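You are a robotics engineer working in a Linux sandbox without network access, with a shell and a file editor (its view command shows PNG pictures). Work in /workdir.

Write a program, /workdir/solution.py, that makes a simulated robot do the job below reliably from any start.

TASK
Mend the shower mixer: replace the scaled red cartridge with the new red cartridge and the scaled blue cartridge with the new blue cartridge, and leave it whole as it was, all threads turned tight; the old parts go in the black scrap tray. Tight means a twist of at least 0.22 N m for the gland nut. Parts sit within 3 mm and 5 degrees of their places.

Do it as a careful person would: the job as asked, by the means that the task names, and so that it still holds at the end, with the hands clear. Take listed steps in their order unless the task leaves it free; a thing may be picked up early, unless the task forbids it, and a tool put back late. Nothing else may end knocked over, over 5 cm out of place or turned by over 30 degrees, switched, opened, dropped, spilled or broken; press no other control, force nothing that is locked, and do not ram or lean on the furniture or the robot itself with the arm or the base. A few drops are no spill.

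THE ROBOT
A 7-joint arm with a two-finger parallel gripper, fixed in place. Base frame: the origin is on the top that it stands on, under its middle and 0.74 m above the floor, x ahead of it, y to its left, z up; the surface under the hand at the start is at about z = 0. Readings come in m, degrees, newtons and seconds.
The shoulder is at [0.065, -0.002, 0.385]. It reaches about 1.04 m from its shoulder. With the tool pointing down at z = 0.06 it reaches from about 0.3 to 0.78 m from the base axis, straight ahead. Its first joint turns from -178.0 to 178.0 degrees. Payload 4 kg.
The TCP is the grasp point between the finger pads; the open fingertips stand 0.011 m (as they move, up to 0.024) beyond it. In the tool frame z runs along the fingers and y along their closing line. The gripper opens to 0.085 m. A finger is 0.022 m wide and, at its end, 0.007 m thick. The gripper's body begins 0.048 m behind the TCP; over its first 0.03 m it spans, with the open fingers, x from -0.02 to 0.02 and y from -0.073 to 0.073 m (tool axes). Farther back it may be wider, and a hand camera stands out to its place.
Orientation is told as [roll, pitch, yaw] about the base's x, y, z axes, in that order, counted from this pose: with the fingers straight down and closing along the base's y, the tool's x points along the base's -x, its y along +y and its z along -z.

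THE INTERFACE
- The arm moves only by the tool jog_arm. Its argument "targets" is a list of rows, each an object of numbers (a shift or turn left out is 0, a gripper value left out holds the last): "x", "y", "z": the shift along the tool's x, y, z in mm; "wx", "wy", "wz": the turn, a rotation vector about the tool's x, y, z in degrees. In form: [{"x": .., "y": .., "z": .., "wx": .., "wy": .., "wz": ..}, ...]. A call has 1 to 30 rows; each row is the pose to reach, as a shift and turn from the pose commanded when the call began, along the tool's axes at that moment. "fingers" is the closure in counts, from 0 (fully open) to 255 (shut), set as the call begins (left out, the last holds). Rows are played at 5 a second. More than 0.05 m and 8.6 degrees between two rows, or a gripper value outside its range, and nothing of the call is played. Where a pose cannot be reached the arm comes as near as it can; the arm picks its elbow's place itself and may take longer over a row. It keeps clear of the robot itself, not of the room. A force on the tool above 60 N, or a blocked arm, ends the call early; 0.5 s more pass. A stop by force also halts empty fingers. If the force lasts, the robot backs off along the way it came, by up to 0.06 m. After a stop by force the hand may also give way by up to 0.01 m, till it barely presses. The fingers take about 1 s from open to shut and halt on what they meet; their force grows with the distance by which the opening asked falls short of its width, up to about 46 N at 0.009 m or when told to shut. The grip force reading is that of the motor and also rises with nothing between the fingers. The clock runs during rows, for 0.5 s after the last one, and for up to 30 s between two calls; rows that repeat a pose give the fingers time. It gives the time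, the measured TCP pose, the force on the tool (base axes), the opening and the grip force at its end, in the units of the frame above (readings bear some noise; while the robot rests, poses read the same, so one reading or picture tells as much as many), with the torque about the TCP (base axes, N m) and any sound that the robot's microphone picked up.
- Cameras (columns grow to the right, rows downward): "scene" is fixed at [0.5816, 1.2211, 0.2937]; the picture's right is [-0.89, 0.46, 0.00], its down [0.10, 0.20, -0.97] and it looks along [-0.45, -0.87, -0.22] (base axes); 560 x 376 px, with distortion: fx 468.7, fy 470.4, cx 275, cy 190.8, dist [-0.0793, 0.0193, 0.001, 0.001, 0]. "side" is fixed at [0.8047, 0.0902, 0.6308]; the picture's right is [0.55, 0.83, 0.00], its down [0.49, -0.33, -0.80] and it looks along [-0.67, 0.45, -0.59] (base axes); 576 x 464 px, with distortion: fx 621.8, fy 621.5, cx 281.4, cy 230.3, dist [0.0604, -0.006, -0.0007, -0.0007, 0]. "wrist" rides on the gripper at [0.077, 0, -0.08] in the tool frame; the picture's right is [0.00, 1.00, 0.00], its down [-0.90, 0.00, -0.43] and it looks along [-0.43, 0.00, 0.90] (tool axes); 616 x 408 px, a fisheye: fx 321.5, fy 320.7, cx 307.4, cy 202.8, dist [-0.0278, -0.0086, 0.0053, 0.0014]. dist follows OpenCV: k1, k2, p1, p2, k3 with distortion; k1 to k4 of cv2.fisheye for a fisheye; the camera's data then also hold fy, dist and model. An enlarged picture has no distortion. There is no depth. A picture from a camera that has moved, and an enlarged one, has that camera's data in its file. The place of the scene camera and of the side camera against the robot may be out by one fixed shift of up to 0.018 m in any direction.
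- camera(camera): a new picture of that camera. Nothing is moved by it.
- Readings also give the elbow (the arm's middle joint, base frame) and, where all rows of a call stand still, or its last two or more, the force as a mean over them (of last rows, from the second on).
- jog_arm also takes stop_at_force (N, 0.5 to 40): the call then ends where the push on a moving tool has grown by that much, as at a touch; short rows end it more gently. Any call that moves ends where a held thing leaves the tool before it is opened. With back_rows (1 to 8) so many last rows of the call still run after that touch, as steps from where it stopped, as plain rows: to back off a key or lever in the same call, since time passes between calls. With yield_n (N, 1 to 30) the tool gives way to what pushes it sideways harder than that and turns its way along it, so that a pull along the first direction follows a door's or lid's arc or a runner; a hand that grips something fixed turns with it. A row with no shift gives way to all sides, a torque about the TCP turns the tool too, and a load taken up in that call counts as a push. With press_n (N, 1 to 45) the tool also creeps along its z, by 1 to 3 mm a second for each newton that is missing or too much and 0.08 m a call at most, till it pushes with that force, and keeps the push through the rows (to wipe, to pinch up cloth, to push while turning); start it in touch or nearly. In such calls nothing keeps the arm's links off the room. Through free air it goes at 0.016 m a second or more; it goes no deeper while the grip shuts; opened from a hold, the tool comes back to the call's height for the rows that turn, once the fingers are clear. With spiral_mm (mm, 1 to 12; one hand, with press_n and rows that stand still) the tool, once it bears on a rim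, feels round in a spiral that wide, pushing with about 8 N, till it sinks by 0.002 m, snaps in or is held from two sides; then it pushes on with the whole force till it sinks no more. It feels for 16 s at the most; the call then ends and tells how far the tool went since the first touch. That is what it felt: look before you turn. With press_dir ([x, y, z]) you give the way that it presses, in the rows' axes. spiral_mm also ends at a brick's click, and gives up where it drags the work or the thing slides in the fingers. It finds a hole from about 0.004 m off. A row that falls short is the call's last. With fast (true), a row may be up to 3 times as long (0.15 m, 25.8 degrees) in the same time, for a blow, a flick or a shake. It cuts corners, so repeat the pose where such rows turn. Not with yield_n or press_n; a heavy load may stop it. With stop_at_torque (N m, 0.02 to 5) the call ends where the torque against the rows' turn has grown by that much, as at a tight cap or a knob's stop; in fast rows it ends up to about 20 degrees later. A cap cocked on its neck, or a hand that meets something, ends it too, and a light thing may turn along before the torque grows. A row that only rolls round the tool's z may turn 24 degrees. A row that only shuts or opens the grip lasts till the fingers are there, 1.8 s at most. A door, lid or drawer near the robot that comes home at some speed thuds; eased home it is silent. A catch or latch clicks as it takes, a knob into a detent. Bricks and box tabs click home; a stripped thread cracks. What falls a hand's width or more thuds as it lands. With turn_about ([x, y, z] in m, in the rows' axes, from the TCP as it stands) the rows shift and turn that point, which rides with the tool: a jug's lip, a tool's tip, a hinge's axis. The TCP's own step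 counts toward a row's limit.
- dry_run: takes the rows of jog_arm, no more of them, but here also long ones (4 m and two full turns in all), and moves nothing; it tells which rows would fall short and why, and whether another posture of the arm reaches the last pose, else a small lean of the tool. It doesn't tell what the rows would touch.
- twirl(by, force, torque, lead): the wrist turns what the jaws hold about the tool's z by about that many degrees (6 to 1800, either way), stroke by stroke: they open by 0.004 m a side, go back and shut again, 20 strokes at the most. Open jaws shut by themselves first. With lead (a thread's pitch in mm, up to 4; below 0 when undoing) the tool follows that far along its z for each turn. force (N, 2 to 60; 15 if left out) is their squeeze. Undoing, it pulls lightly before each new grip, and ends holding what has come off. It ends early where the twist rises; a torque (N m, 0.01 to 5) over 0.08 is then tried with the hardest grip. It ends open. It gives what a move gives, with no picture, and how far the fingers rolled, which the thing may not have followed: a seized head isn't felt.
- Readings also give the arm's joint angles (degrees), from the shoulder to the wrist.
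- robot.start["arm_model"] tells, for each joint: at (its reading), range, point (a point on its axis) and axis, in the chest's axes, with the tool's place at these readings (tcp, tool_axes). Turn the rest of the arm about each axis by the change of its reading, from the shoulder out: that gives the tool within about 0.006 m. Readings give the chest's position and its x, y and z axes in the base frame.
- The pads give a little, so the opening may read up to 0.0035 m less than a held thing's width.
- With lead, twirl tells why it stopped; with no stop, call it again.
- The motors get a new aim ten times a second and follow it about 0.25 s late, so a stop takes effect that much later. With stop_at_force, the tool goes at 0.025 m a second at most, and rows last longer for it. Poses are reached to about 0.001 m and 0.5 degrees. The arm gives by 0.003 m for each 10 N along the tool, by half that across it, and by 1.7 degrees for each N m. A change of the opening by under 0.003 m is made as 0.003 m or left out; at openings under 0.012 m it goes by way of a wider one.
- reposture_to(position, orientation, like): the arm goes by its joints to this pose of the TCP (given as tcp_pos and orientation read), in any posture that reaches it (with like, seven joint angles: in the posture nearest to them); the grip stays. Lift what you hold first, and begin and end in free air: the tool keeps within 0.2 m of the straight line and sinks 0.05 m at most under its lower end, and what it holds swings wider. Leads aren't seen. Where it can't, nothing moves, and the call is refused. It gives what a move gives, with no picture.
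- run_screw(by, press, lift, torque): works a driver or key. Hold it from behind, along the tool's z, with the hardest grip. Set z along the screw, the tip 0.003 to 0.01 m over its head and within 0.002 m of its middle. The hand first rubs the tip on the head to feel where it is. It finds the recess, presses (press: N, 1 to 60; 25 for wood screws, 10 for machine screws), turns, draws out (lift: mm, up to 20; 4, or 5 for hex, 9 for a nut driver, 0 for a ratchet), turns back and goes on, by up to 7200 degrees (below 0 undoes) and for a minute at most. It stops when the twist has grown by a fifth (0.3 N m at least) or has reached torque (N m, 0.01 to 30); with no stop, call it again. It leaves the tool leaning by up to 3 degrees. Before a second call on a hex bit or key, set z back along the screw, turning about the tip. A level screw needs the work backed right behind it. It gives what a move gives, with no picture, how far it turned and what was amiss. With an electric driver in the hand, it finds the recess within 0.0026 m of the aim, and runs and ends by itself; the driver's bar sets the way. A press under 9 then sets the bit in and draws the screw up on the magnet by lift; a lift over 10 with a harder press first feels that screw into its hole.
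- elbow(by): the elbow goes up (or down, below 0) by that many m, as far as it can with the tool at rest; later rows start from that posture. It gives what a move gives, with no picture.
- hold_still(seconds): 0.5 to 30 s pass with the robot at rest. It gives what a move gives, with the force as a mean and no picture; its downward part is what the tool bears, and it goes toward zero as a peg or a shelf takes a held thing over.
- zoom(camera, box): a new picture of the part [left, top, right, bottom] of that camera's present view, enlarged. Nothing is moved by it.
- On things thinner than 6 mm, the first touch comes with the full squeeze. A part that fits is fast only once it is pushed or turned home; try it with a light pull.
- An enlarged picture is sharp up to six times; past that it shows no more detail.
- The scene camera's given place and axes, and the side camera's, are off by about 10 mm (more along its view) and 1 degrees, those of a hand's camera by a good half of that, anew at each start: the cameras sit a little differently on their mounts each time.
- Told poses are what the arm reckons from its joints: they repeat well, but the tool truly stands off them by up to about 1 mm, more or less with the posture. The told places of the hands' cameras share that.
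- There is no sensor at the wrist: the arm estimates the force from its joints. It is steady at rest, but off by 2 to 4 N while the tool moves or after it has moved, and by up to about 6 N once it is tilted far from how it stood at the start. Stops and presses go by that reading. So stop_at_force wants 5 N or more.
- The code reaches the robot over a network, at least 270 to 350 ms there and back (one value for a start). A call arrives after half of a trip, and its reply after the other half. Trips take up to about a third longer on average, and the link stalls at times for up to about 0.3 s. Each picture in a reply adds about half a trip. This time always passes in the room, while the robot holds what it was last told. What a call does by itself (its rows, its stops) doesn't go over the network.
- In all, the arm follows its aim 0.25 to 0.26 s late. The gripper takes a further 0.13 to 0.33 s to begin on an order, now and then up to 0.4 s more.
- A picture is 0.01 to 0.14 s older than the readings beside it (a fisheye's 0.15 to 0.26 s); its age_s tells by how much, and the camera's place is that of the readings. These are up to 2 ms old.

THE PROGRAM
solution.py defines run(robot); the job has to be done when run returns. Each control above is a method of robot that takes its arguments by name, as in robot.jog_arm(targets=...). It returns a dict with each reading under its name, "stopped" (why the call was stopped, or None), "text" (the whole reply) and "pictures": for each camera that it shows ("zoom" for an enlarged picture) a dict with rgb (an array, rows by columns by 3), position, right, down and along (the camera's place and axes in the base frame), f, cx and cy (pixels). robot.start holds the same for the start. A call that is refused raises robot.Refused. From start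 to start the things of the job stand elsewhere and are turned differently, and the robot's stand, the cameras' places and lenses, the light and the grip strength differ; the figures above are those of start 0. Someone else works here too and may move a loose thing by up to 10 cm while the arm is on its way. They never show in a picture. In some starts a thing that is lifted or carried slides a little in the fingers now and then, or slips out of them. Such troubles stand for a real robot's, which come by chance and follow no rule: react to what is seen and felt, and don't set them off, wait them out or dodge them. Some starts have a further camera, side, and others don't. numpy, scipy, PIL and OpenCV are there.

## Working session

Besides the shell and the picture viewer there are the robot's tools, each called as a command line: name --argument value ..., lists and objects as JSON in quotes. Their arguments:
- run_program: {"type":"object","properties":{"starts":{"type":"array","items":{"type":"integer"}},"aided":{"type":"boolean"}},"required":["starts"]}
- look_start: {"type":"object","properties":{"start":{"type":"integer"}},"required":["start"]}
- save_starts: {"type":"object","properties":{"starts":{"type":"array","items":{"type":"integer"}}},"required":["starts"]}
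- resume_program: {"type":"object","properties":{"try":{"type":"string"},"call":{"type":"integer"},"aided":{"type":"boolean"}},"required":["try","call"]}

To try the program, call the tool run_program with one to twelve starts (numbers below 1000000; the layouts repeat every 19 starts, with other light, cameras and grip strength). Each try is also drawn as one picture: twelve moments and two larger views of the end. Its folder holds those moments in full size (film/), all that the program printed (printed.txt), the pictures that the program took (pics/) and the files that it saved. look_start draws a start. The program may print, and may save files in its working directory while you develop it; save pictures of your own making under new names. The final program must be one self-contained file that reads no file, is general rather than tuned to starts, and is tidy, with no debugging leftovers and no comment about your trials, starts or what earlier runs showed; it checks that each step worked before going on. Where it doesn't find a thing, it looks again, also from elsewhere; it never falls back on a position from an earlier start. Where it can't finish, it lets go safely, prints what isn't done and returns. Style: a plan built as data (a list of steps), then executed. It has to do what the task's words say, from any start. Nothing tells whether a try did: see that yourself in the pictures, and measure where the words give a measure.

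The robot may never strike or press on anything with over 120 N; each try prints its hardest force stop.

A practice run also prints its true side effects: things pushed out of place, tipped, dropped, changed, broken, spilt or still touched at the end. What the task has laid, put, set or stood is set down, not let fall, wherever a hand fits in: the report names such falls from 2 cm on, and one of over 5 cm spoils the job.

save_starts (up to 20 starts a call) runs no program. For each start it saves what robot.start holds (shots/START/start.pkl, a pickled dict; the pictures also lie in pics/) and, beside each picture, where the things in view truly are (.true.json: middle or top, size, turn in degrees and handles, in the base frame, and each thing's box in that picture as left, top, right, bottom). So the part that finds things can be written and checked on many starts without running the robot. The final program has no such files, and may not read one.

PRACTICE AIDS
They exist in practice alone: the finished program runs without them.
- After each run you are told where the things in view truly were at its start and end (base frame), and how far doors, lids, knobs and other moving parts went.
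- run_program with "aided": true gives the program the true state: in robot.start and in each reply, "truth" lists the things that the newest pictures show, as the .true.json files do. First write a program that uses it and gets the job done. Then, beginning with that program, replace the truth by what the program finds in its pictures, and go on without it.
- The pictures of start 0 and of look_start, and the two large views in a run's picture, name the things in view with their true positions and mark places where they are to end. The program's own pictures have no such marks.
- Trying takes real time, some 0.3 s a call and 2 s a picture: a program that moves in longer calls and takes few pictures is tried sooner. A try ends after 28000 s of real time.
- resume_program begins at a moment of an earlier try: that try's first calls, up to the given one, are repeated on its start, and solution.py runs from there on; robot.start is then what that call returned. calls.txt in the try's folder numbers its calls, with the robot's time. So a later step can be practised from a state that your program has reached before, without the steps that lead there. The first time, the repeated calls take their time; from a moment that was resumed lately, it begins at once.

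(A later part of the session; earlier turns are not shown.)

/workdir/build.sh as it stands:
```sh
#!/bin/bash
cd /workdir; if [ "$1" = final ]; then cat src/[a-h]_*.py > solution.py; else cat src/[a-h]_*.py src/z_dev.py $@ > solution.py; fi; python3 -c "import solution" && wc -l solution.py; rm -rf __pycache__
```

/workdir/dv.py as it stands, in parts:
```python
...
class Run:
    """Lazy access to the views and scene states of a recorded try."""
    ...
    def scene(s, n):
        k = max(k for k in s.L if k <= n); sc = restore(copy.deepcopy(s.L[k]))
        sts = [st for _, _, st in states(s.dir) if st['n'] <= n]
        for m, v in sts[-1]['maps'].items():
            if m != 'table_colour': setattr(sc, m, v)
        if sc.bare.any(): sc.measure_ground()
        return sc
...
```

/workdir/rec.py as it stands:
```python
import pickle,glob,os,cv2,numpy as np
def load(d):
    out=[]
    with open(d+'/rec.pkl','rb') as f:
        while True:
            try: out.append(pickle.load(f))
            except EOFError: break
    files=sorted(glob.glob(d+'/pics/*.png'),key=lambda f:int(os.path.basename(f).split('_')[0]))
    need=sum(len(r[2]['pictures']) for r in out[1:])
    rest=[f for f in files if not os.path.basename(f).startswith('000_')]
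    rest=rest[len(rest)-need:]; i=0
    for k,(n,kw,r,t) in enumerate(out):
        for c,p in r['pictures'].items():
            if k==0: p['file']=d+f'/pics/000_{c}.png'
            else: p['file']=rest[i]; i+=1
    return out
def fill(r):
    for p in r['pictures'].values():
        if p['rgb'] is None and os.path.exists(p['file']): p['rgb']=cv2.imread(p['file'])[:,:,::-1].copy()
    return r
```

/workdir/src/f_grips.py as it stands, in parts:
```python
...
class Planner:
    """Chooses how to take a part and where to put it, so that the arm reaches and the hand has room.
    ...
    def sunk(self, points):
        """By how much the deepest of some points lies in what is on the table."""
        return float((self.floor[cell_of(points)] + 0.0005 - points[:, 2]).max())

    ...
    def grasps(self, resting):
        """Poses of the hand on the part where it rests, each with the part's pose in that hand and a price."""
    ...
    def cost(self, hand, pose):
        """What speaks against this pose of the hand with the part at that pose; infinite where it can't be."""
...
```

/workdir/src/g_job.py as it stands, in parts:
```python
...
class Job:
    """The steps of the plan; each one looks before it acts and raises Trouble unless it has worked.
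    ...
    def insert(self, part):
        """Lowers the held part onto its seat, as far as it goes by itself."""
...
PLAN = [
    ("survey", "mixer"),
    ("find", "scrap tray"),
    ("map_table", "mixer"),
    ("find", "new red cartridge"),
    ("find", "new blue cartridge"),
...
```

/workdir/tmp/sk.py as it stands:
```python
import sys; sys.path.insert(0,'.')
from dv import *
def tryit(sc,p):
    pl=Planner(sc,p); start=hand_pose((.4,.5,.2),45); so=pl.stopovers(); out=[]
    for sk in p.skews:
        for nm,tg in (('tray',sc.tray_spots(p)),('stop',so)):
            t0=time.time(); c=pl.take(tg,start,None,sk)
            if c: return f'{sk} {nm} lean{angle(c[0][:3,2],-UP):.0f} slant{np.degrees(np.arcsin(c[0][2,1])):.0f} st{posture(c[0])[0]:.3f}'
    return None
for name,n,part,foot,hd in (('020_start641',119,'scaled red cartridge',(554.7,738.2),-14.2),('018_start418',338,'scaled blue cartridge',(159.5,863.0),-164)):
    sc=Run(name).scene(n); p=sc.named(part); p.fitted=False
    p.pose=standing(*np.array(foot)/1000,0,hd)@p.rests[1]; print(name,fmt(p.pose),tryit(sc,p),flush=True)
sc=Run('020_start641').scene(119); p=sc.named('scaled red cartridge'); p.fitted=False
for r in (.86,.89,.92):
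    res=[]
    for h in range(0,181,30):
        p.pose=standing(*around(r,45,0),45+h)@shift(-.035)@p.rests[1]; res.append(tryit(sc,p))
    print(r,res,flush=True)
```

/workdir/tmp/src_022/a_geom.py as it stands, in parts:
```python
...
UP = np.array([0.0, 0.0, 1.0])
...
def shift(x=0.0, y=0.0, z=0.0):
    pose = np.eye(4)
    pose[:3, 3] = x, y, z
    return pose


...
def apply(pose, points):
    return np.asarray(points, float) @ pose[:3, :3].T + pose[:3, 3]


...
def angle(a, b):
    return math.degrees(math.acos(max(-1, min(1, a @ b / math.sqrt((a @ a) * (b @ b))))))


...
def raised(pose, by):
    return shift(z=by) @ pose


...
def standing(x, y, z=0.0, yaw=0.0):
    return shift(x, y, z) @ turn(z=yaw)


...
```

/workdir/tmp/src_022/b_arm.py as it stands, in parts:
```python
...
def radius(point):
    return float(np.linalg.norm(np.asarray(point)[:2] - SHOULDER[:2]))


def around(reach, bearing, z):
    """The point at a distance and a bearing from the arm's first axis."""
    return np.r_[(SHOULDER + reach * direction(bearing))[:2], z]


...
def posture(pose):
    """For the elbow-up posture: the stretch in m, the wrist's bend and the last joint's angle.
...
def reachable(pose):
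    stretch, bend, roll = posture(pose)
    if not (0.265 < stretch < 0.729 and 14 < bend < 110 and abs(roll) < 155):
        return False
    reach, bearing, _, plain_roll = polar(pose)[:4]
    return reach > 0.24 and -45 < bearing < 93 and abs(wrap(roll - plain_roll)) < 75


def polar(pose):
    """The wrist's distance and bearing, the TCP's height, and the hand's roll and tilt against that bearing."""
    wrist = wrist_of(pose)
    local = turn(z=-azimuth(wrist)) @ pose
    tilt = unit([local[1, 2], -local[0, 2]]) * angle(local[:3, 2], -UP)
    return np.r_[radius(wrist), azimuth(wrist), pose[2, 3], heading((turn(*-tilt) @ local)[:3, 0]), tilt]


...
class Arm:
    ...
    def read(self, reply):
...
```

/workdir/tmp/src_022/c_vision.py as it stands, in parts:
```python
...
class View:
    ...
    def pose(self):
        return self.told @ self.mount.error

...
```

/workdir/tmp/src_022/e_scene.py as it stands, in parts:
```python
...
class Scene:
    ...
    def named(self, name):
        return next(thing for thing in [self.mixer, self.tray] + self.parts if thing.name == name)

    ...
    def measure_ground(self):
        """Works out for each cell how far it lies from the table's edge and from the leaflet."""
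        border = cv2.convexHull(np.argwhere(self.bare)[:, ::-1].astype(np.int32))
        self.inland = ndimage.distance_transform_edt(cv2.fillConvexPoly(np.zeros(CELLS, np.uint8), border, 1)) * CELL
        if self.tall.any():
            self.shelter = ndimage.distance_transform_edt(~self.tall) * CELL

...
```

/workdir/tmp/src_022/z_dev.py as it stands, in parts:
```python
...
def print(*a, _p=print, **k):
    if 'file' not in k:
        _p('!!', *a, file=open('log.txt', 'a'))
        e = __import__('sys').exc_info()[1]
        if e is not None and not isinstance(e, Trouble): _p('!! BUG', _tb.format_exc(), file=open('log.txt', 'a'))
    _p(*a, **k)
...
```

```bash
cd /workdir; cat > tmp/sk2.py <<'E'
import sys; sys.path.insert(0,'.')
from dv import *
sc=Run('020_start641').scene(119); p=sc.named('scaled red cartridge'); p.fitted=False
for r,h in ((.86,180),(.89,180),(.86,90)):
    p.pose=standing(*around(r,45,0),45+h)@shift(-.035)@p.rests[1]
    pl=Planner(sc,p); G=list(pl.grasps(p.pose)); print(r,h,len(G))
    rows=sorted(((posture(hd)[0],hd,g,pr) for hd,g,pr in G),key=lambda x:x[0])
    for st,hd,g,pr in rows[:14]:
        print(f'  st{st:.3f} up{posture(raised(hd,.145))[0]:.3f} lean{angle(hd[:3,2],-UP):.0f} slant{np.degrees(np.arcsin(hd[2,1])):.0f} bend{posture(hd)[1]:.0f} roll{posture(hd)[2]:.0f} plain{polar(hd)[3]:.0f} reach',reachable(hd),reachable(raised(hd,.145)),'cost',round(pl.cost(hd,hd@g),2),'sunk',round(pl.sunk(apply(hd,pl.cloud)),4),'r',round(radius(hd[:3,3]),3),round(hd[2,3],3))
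E
timeout 550 python3 -u tmp/sk2.py
```

```text
0.86 180 26
  st0.729 up0.730 lean26 slant10 bend53 roll-170 plain-176 reach False False cost inf sunk -0.0001 r 0.852 0.04
  st0.729 up0.730 lean26 slant-10 bend53 roll10 plain4 reach False False cost inf sunk -0.0001 r 0.852 0.04
  st0.859 up0.865 lean0 slant-0 bend88 roll-180 plain-180 reach False False cost inf sunk -0.0001 r 0.856 0.034
  st0.859 up0.865 lean0 slant-0 bend88 roll-0 plain-0 reach False False cost inf sunk -0.0001 r 0.856 0.034
  st1.069 up1.063 lean40 slant-0 bend124 roll180 plain-180 reach False False cost inf sunk -0.0001 r 0.862 0.035
  st1.069 up1.063 lean40 slant-0 bend124 roll-0 plain-0 reach False False cost inf sunk -0.0001 r 0.862 0.035
  st1.086 up1.077 lean46 slant-10 bend129 roll174 plain172 reach False False cost inf sunk -0.0001 r 0.855 0.032
  st1.086 up1.077 lean46 slant10 bend129 roll-6 plain-8 reach False False cost inf sunk 0.0031 r 0.855 0.032
  st1.092 up1.083 lean46 slant-0 bend128 roll180 plain-180 reach False False cost inf sunk -0.0001 r 0.863 0.035
  st1.092 up1.083 lean46 slant-0 bend128 roll-0 plain-0 reach False False cost inf sunk -0.0001 r 0.863 0.035
  st1.113 up1.102 lean50 slant-0 bend133 roll-180 plain-180 reach False False cost inf sunk -0.0001 r 0.863 0.034
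  st1.113 up1.102 lean50 slant-0 bend133 roll-0 plain-0 reach False False cost inf sunk 0.0064 r 0.863 0.034
  st1.126 up1.112 lean56 slant-10 bend137 roll173 plain172 reach False False cost inf sunk -0.0001 r 0.856 0.03
  st1.126 up1.112 lean56 slant10 bend137 roll-7 plain-8 reach False False cost inf sunk 0.0256 r 0.856 0.03
0.89 180 20
  st0.759 up0.760 lean26 slant-10 bend62 roll8 plain4 reach False False cost inf sunk -0.0001 r 0.882 0.04
  st0.759 up0.760 lean26 slant10 bend62 roll-172 plain-176 reach False False cost inf sunk -0.0001 r 0.882 0.04
  st0.759 up0.760 lean26 slant-10 bend62 roll172 plain176 reach False False cost inf sunk -0.0001 r 0.882 0.04
  st0.759 up0.760 lean26 slant10 bend62 roll-8 plain-4 reach False False cost inf sunk -0.0001 r 0.882 0.04
  st0.889 up0.894 lean0 slant-0 bend88 roll-180 plain-180 reach False False cost inf sunk -0.0001 r 0.886 0.034
  st0.889 up0.894 lean0 slant-0 bend88 roll-0 plain-0 reach False False cost inf sunk -0.0001 r 0.886 0.034
  st1.099 up1.093 lean40 slant-0 bend125 roll-180 plain-180 reach False False cost inf sunk -0.0001 r 0.892 0.035
  st1.099 up1.093 lean40 slant-0 bend125 roll-0 plain-0 reach False False cost inf sunk -0.0001 r 0.892 0.035
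  st1.121 up1.113 lean46 slant-0 bend129 roll-180 plain-180 reach False False cost inf sunk -0.0001 r 0.893 0.035
  st1.121 up1.113 lean46 slant-0 bend129 roll-0 plain0 reach False False cost inf sunk -0.0001 r 0.893 0.035
  st1.143 up1.132 lean50 slant-0 bend133 roll-180 plain-180 reach False False cost inf sunk -0.0001 r 0.893 0.034
  st1.143 up1.132 lean50 slant-0 bend133 roll0 plain0 reach False False cost inf sunk 0.0064 r 0.893 0.034
  st1.162 up1.149 lean55 slant-0 bend137 roll-180 plain-180 reach False False cost inf sunk -0.0001 r 0.894 0.033
  st1.162 up1.149 lean55 slant-0 bend137 roll-0 plain-0 reach False False cost inf sunk 0.0178 r 0.894 0.033
0.86 90 26
  st0.861 up0.866 lean0 slant-0 bend87 roll90 plain90 reach False False cost inf sunk -0.0001 r 0.86 0.034
  st0.861 up0.866 lean0 slant-0 bend87 roll-90 plain-90 reach False False cost inf sunk -0.0001 r 0.86 0.034
  st0.864 up0.853 lean46 slant-10 bend88 roll-65 plain-70 reach False False cost inf sunk 0.0031 r 0.856 0.032
  st0.864 up0.853 lean46 slant10 bend88 roll115 plain110 reach False False cost inf sunk -0.0001 r 0.856 0.032
  st0.890 up0.872 lean56 slant-10 bend93 roll-62 plain-66 reach False False cost inf sunk 0.0256 r 0.857 0.03
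  st0.890 up0.872 lean56 slant10 bend93 roll118 plain114 reach False False cost inf sunk -0.0001 r 0.857 0.03
  st0.890 up0.873 lean56 slant-10 bend93 roll-62 plain-66 reach False False cost inf sunk 0.0205 r 0.856 0.035
  st0.890 up0.873 lean56 slant10 bend93 roll118 plain114 reach False False cost inf sunk -0.0001 r 0.856 0.035
  st0.891 up0.884 lean40 slant-0 bend93 roll105 plain103 reach False False cost inf sunk -0.0001 r 0.86 0.035
  st0.891 up0.884 lean40 slant-0 bend93 roll-75 plain-77 reach False False cost inf sunk -0.0001 r 0.86 0.035
  st0.898 up0.889 lean46 slant-0 bend94 roll-74 plain-75 reach False False cost inf sunk -0.0001 r 0.86 0.035
  st0.898 up0.889 lean46 slant-0 bend94 roll106 plain105 reach False False cost inf sunk -0.0001 r 0.86 0.035
  st0.903 up0.882 lean61 slant-10 bend95 roll-60 plain-65 reach False False cost inf sunk 0.0366 r 0.857 0.029
  st0.903 up0.882 lean61 slant10 bend95 roll120 plain115 reach False False cost inf sunk 0.0006 r 0.857 0.029
```

```bash
cd /workdir; python3 - <<'E'
s=open('tmp/sk.py').read()
s=s.replace("for r in (.86,.89,.92):","sc.wooden[:]=False\nfor r in (.82,.85,.88,.91):")
open('tmp/sk.py','w').write(s)
E
timeout 570 python3 -u tmp/sk.py
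```

```text
020_start641 [554.7 738.2  17.3] yaw -14.2 tilt 99.5 25 tray lean39 slant-20 st0.721
018_start418 [159.5 863.   17.3] yaw -164.0 tilt 99.5 25 stop lean26 slant-10 st0.726
0.82 ['0 tray lean27 slant-10 st0.700', '0 tray lean31 slant-0 st0.700', '0 tray lean32 slant10 st0.720', '0 stop lean20 slant-20 st0.711', '0 tray lean26 slant-10 st0.710', '0 tray lean30 slant-0 st0.684', '0 tray lean30 slant-0 st0.656']
0.85 ['0 tray lean31 slant-0 st0.706', '0 tray lean35 slant-0 st0.713', '0 tray lean39 slant20 st0.705', '-25 tray lean39 slant20 st0.719', '0 tray lean45 slant-10 st0.727', '0 tray lean30 slant-0 st0.713', '0 tray lean31 slant-10 st0.689']
0.88 ['0 tray lean35 slant-0 st0.714', '0 tray lean40 slant-0 st0.728', '-25 tray lean37 slant10 st0.721', None, '25 tray lean40 slant-0 st0.727', '0 tray lean35 slant-0 st0.726', '0 tray lean30 slant-0 st0.716']
0.91 ['0 tray lean40 slant-0 st0.725', '0 tray lean39 slant20 st0.719', '-25 tray lean39 slant20 st0.720', None, '25 tray lean45 slant-10 st0.716', '0 tray lean45 slant-0 st0.728', '0 tray lean40 slant-0 st0.693']
```

```bash
cd /workdir; sed -n 30,60p dev.py; sed -n 104,114p runs/020_start641/log.txt | cut -c1-140; sed -n 116,121p runs/020_start641/calls.txt; cat > tmp/mkres.py <<'E'
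import sys; sys.path.insert(0,'.')
from dv import *
import pickle,zlib,base64
sc=Run('020_start641').scene(118)
st=dict(mount=sc.mount.error.tolist(),maps={k:np.asarray(getattr(sc,k)).tolist() for k in('bare','wooden','paper','tall','table_colour')},
  things={t.name:dict(pose=None if t.pose is None else t.pose.tolist(),fitted=t.fitted,scrapped=t.scrapped) for t in [sc.mixer,sc.tray]+sc.parts})
print({k:(v['pose'] is not None,v['fitted']) for k,v in st['things'].items()})
open('src/y_resume.py','w').write('''

import zlib as _z, base64 as _b, json as _j
_ST=_j.loads(_z.decompress(_b.b64decode(%r)))
_init=Job.__init__
def _init2(job,robot):
    _init(job,robot); s=job.scene; s.mount.error=np.array(_ST['mount'])
    for k,v in _ST['maps'].items(): setattr(s,k,np.array(v))
    s.measure_ground()
    for n,d in _ST['things'].items():
        t=s.named(n); t.pose=None if d['pose'] is None else np.array(d['pose']); t.fitted=d['fitted']; t.scrapped=d['scrapped']
    p=s.named('scaled red cartridge'); p.pose=None; p.fitted=False; p.last_seen=standing(.5547,.7382,0,-14.2)@p.rests[1]
Job.__init__=_init2
PLAN[:]=[("scrap","scaled red cartridge")]
'''%base64.b64encode(zlib.compress(__import__('json').dumps(st).encode())))
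E
python3 tmp/mkres.py; ./build.sh src/y_resume.py
```

```text
            i,j=cell_of(apply(t.pose,s.corners)); cv2.fillConvexPoly(im,cv2.convexHull(np.c_[j,i].astype(np.int32)),(0,140,255))
    return im[::-1,::-1].copy()
def tr(truth,name):
    for t in truth:
        if name in t['name']: return t
def fmt(p): return f"{np.round(p[:3,3]*1000,1)} yaw {heading(p[:3,0] if p[2,2]>.9 else p[:3,2]):.1f} tilt {angle(p[:3,2],UP):.1f}"
import gzip,pickle
def restore(st):
    sc=Scene(); sc.mount.error=st['mount']
    for k,v in st['maps'].items(): setattr(sc,k,v)
    if sc.bare.any(): sc.measure_ground()
    for n,d in st['things'].items(): sc.named(n).__dict__.update(d)
    for t in [sc.mixer,sc.tray]+sc.parts:
        if t.last_seen is not None and t.last_seen.ndim==1: t.last_seen=shift(*t.last_seen)
    return sc
def looks(run):
    out=[]
    with open(run+'/looks.pkl','rb') as f:
        while True:
            try: out.append(pickle.load(f))
            except EOFError: return out
def states(run): return pickle.load(gzip.open(run+'/states.pkl.gz'))
  look #112 t300.9 p[356.0, 720.0, 195.0] roll110 lean12
    settle #112 scaled red cartridge: s0.23 w-0.07 n93 [504.0, 438.8, 39.6] y78.7 t0.1  err [-84.9, -291.3, 62.6] cpu0
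    pin_down #112 scaled red cartridge: s0.70 w0.80 n254 [554.0, 738.4, 17.5] y-14.7 t99.5  err [-1.6, -0.4, -0.2] cpu9
  look #114 t312.9 p[509.0, 671.0, 183.0] roll110 lean24
  look #116 t316.3 p[509.0, 670.0, 182.0] roll-0 lean24
  look #119 t323.1 p[509.0, 671.0, 183.0] roll-110 lean24
    settle #119 scaled red cartridge: s0.20 w-0.03 n12 [502.9, 437.8, 40.3] y78.7 t0.0  err [-86.0, -292.2, 63.3] cpu0
    pin_down #119 scaled red cartridge: s0.72 w1.27 n442 [554.7, 738.2, 17.5] y-14.2 t99.5  err [-0.8, -0.3, -0.3] cpu7
  EXAMINED scaled red cartridge s0.72 w1.27 n442 [554.7, 738.2, 17.5] y-14.2 t99.5 [{'centre': [0.589, 0.73, 0.012], 'yaw': -110.0, 'tilt': 
!! scrap scaled red cartridge: there is no way to take the scaled red cartridge
  feel #120 [508.9, 670.9, 182.7] -> False p[508.7, 670.8, 182.4] roll-110 lean24.1 F[1.0, -2.1, -2.3] Tz0.18 gap0.0851
116 316.6 s camera
117 320.1 s jog_arm
118 323.1 s elbow
119 323.4 s camera
120 334.1 s hold_still
121 335.5 s jog_arm
{'mixer': (True, False), 'scrap tray': (True, False), 'cover plate': (True, False), 'red handle': (True, False), 'red gland nut': (True, False), 'scaled red cartridge': (False, False), 'new red cartridge': (True, False), 'blue handle': (True, False), 'blue gland nut': (True, True), 'scaled blue cartridge': (True, True), 'new blue cartridge': (True, False)}
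2030 solution.py
```

resume_program --try "020_start641" --call 121 --aided true

```text
start 641: the program ran to its end; ended at 419 s after 28 calls; force stops 0; side effects: mixer red old was dropped, not set down; picture: runs/023_start641/film.png
truly, at the start (base frame, m): shower mixer body middle [0.515, 0.489, 0.03], turned 79.0 degrees; new red cartridge middle [0.548, 0.161, 0.043], turned -105.0 degrees; new blue cartridge middle [0.452, 0.269, 0.043], turned -99.0 degrees; cover plate middle [0.515, 0.489, 0.076], turned 79.0 degrees; gland nut middle [0.505, 0.44, 0.06], turned 79.0 degrees; red topped handle middle [0.505, 0.44, 0.101], turned 79.0 degrees; gland nut middle [0.525, 0.538, 0.06], turned 79.0 degrees; blue topped handle middle [0.525, 0.538, 0.101], turned 79.0 degrees; black scrap tray top [0.387, 0.786, 0.004], turned 56.0 degrees; cartridge board middle [0.455, 0.22, 0.01], turned 91.0 degrees
truly, at the end (base frame, m): shower mixer body middle [0.515, 0.489, 0.03], turned 79.0 degrees; new red cartridge middle [0.548, 0.161, 0.043], turned -105.0 degrees; new blue cartridge middle [0.452, 0.269, 0.043], turned -99.0 degrees; cover plate middle [0.388, 0.562, 0.005], turned 75.0 degrees; gland nut middle [0.268, 0.443, 0.011], turned -105.0 degrees; red topped handle middle [0.357, 0.398, 0.018], turned 90.0 degrees; gland nut middle [0.525, 0.538, 0.06], turned 79.0 degrees; blue topped handle middle [0.268, 0.564, 0.018], turned 105.0 degrees; scaled red cartridge middle [0.402, 0.772, 0.015], turned -36.0 degrees; scaled blue cartridge middle [0.525, 0.538, 0.075], turned 79.0 degrees; black scrap tray top [0.387, 0.786, 0.004], turned 56.0 degrees; mixer leaflet middle [0.073, 0.559, 0.133], turned 78.0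 degrees
truly, parts that move: brown carton back bottom flap turns from 90 (shut) to 0 (open) degrees: 0 at the start, 0 to 0 on the way, 0 at the end; brown carton back wall turns from 90 (shut) to 0 (open) degrees: 178 at the start, 178 to 178 on the way, 178 at the end; brown carton right bottom flap turns from 90 (shut) to 0 (open) degrees: -0 at the start, -0 to -0 on the way, -0 at the end; brown carton right wall turns from 90 (shut) to 0 (open) degrees: 2 at the start, 2 to 2 on the way, 2 at the end
The mixer is mended.
```

```bash
cd /workdir; cut -c1-175 runs/023_start641/log.txt; diff -r tmp/src_022 src | grep -v '^Only' | cut -c1-130
```

```text
== scrap scaled red cartridge #0 t335.5 real0
  look #2 t337.3 p[509.0, 670.0, 183.0] roll-110 lean24
  look #5 t343.8 p[510.0, 671.0, 183.0] roll0 lean24
  look #8 t350.0 p[509.0, 671.0, 183.0] roll110 lean24
    settle #8 scaled red cartridge: s0.08 w-0.04 n16 [504.5, 439.4, 40.2] y78.6 t0.0  err [-84.5, -290.6, 63.2] cpu0
    pin_down #8 scaled red cartridge: s0.73 w1.29 n442 [555.0, 738.4, 17.3] y-14.3 t99.5  err [-0.6, -0.1, -0.5] cpu9
  EXAMINED scaled red cartridge s0.73 w1.29 n442 [555.0, 738.4, 17.3] y-14.3 t99.5 [{'centre': [0.589, 0.73, 0.012], 'yaw': -110.0, 'tilt': 100}]
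  look #11 t369.9 p[586.0, 722.0, 179.0] roll-58 lean39
    track #11 scaled red cartridge: s0.77 w0.47 n148 [554.4, 737.8, 17.1] y-14.0 t99.5 d[-0.6, -0.6, -0.2] r[0.0, 0.0, 0.3] err [-1.1, -0.6, -0.7] cpu0
  feel #13 [584.7, 721.9, 33.9] -> False p[585.1, 722.8, 34.6] roll-58 lean39.4 F[0.3, -2.2, 0.7] Tz0.36 gap0.0281
  feel #15 [584.7, 721.9, 179.5] -> False p[584.7, 722.3, 180.1] roll-58 lean39.5 F[-2.2, -1.2, -1.0] Tz-0.02 gap0.0115
  look #17 t392.9 p[369.0, 796.0, 180.0] roll-16 lean36
    in_hand #17 scaled red cartridge: s0.74 w0.32 n52 [351.0, 769.3, 157.3] y56.1 t92.2 d[1.2, 1.7, -4.2] r[6.0, -4.0, 0.0] err [-0.5, -0.6, -1.1] cpu0
    track #17 scrap tray: s0.73 w0.32 n55 [387.6, 787.7, 0.1] y56.2 t0.0 d[1.5, 2.0, 0.7] r[0.0, -0.0, 0.1] err [0.6, 1.7, 0.1] cpu0
  look #19 t395.8 p[404.0, 776.0, 180.0] roll-12 lean28
    in_hand #19 scaled red cartridge: s0.69 w0.28 n52 [384.6, 747.5, 160.4] y56.1 t99.6 d[-0.1, -0.0, -1.4] r[-0.1, 0.1, 0.0] err [-1.2, -0.9, -2.4] cpu0
    track #19 scrap tray: s0.74 w0.34 n59 [384.1, 782.6, -0.1] y56.1 t0.0 d[-3.4, -5.2, -0.1] r[-0.0, -0.0, -0.0] err [-2.9, -3.4, -0.1] cpu0
  feel #22 [400.6, 771.1, 31.3] -> True p[401.1, 772.0, 38.8] roll-12 lean28.6 F[0.0, -0.3, 0.2] Tz0.18 gap0.0115
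  look #26 t412.8 p[400.0, 771.0, 171.0] roll-12 lean28
    track #26 scrap tray: s0.68 w0.38 n120 [386.4, 785.8, -0.1] y56.1 t0.0 d[2.2, 3.3, 0.0] r[0.0, -0.0, -0.0] err [-0.6, -0.2, -0.1] cpu0
    track #26 scaled red cartridge: s0.90 w0.60 n148 [381.4, 743.4, 21.1] y56.3 t99.5 d[0.1, 1.0, -0.1] r[-0.0, 0.0, 0.2] err [-1.4, 0.1, 0.3] cpu0
  feel #27 [400.5, 771.2, 171.5] -> False p[400.3, 771.0, 171.3] roll-12 lean28.3 F[-0.1, -1.1, 0.3] Tz0.11 gap0.0851
!! The mixer is mended.
END 419.0 293
diff -r tmp/src_022/d_things.py src/d_things.py
54a55
>     skews: by how much the closing fingers may turn it, where the arm can't reach it squarely.
61c62
<     stop, facings, holds_at, lean, pull = 0.0, range(0, 360, 15), (0,), 8, 15
---
>     stop, facings, holds_at, lean, skews, pull = 0.0, range(0, 360, 15), (0,), 8, (0,), 15
137c138
<     askew = [(0, 30), (0, 55), (0, 80), (0, 120), (0, 140)]
---
>     askew, skews = [(0, 30), (0, 55), (0, 80), (0, 120), (0, 140)], (0, -25, 25)
diff -r tmp/src_022/f_grips.py src/f_grips.py
155,156c155,158
<     def take(self, targets, start, roll=None):
<         """The best grasp that brings the part to one of the targets, if need be close to a roll; or None."""
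---
>     def take(self, targets, start, roll=None, skew=0):
>         """The best grasp that brings the part to one of the targets, if need be close to a roll; or None.
> 
>         With a skew, the closing fingers have to turn the part into line by that much."""
158a161
>             hand = standing(*hand[:3, 3], skew) @ shift(*-hand[:3, 3]) @ hand
diff -r tmp/src_022/g_job.py src/g_job.py
203c203,205
<             choice = planner.take(targets(), start, roll) or planner.take(planner.stopovers(), start, roll)
---
>             choices = (planner.take(places(), start, roll, skew)
>                        for skew in part.skews for places in (targets, planner.stopovers))
>             choice = next(filter(None, choices), None)
```

```bash
cd /workdir; (timeout 500 python3 -u mock.py q 0 0 1 2 3 4 5 6 7 8 9 > tmp/m1.txt 2>&1 &); timeout 500 python3 -u mock.py q 0 10 11 12 13 14 15 16 17 18 > tmp/m2.txt 2>&1; sleep 20; cat tmp/m1.txt tmp/m2.txt | grep -c 'is mended'; cat tmp/m1.txt tmp/m2.txt | grep -v -E 'is mended| \[\]$'; ./build.sh final; awk 'length>120{print "long: "FNR}' solution.py; grep -n -i -E 'open\(|pickle|truth|debug|trial|todo|print\(|\bstart [0-9]|earlier|#' solution.py | cut -c1-150; python3 -m pyflakes solution.py 2>&1 | head; python3 - <<'E'
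import ast,re
s=open('/workdir/solution.py').read(); t=ast.parse(s)
for n in ast.walk(t):
    if isinstance(n,(ast.FunctionDef,ast.ClassDef)) and len(re.findall(r'\b'+n.name+r'\b',s))<2: print('unused',n.name)
for n in set(re.findall(r'\b[A-Z][A-Z_]{2,}\b',s)):
    if len(re.findall(r'\b'+n+r'\b',s))<2: print('const once',n)
E
tail -42 solution.py; md5sum solution.py; cp solution.py tmp/final_a.py
```

```text
18
     down new blue cartridge [217.9 217.5  17.3] yaw -0.0 tilt 99.5 lean 0
1930 solution.py
12:# ---------------------------------------------------------------- geometry
105:# ---------------------------------------------------------------- the arm
286:# ---------------------------------------------------------------- shapes and pictures
602:# ---------------------------------------------------------------- the things of the job
751:# ---------------------------------------------------------------- what the camera has seen
1199:# ---------------------------------------------------------------- grips and places
1365:# ---------------------------------------------------------------- the job
1402:    # ------------------------------------------------------------ looking
1505:    # ------------------------------------------------------------ moving
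1765:    # ------------------------------------------------------------ the steps
1878:                print(f"{action} {name}: {trouble}")
1930:    print("Not done: " + "; ".join(" ".join(step) for step in left) if left else "The mixer is mended.")
python3.13: No module named pyflakes
unused __len__
const once BORDER_REPLICATE
const once FILLED
const once INTER_LINEAR
                    self.arm.feel(at_height(self.arm.aim, 0.02))
                    self.let_go()
                if self.held:
                    self.set_aside()
                self.travel(vantage(0.5, np.clip(azimuth(self.arm.aim[:3, 3]), 0, 80), 0))
                return


PLAN = [
    ("survey", "mixer"),
    ("find", "scrap tray"),
    ("map_table", "mixer"),
    ("find", "new red cartridge"),
    ("find", "new blue cartridge"),
    ("remove", "red handle"),
    ("remove", "blue handle"),
    ("remove", "cover plate"),
    ("remove", "red gland nut"),
    ("scrap", "scaled red cartridge"),
    ("fit", "new red cartridge"),
    ("fit", "red gland nut"),
    ("tighten", "red gland nut"),
    ("remove", "blue gland nut"),
    ("scrap", "scaled blue cartridge"),
    ("fit", "new blue cartridge"),
    ("fit", "blue gland nut"),
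    ("tighten", "blue gland nut"),
    ("fit", "cover plate"),
    ("fit", "red handle"),
    ("fit", "blue handle"),
    ("inspect", "scrap tray"),
    ("inspect", "mixer"),
]


def run(robot):
    job = Job(robot)
    left = list(PLAN)
    while left and job.attempt(*left[0]):
        left.pop(0)
    job.withdraw()
    print("Not done: " + "; ".join(" ".join(step) for step in left) if left else "The mixer is mended.")
befd95bca5539295d2ab2daec922d188  solution.py
```

```bash
cd /workdir; cat tmp/m1.txt tmp/m2.txt | grep -c 'is mended'; tail -2 tmp/m1.txt | cut -c1-120
```

```text
19
The mixer is mended.
9 t 763 calls 259 pics 55 cpu 14 worst [np.float64(0.01), 9, 150] []
```

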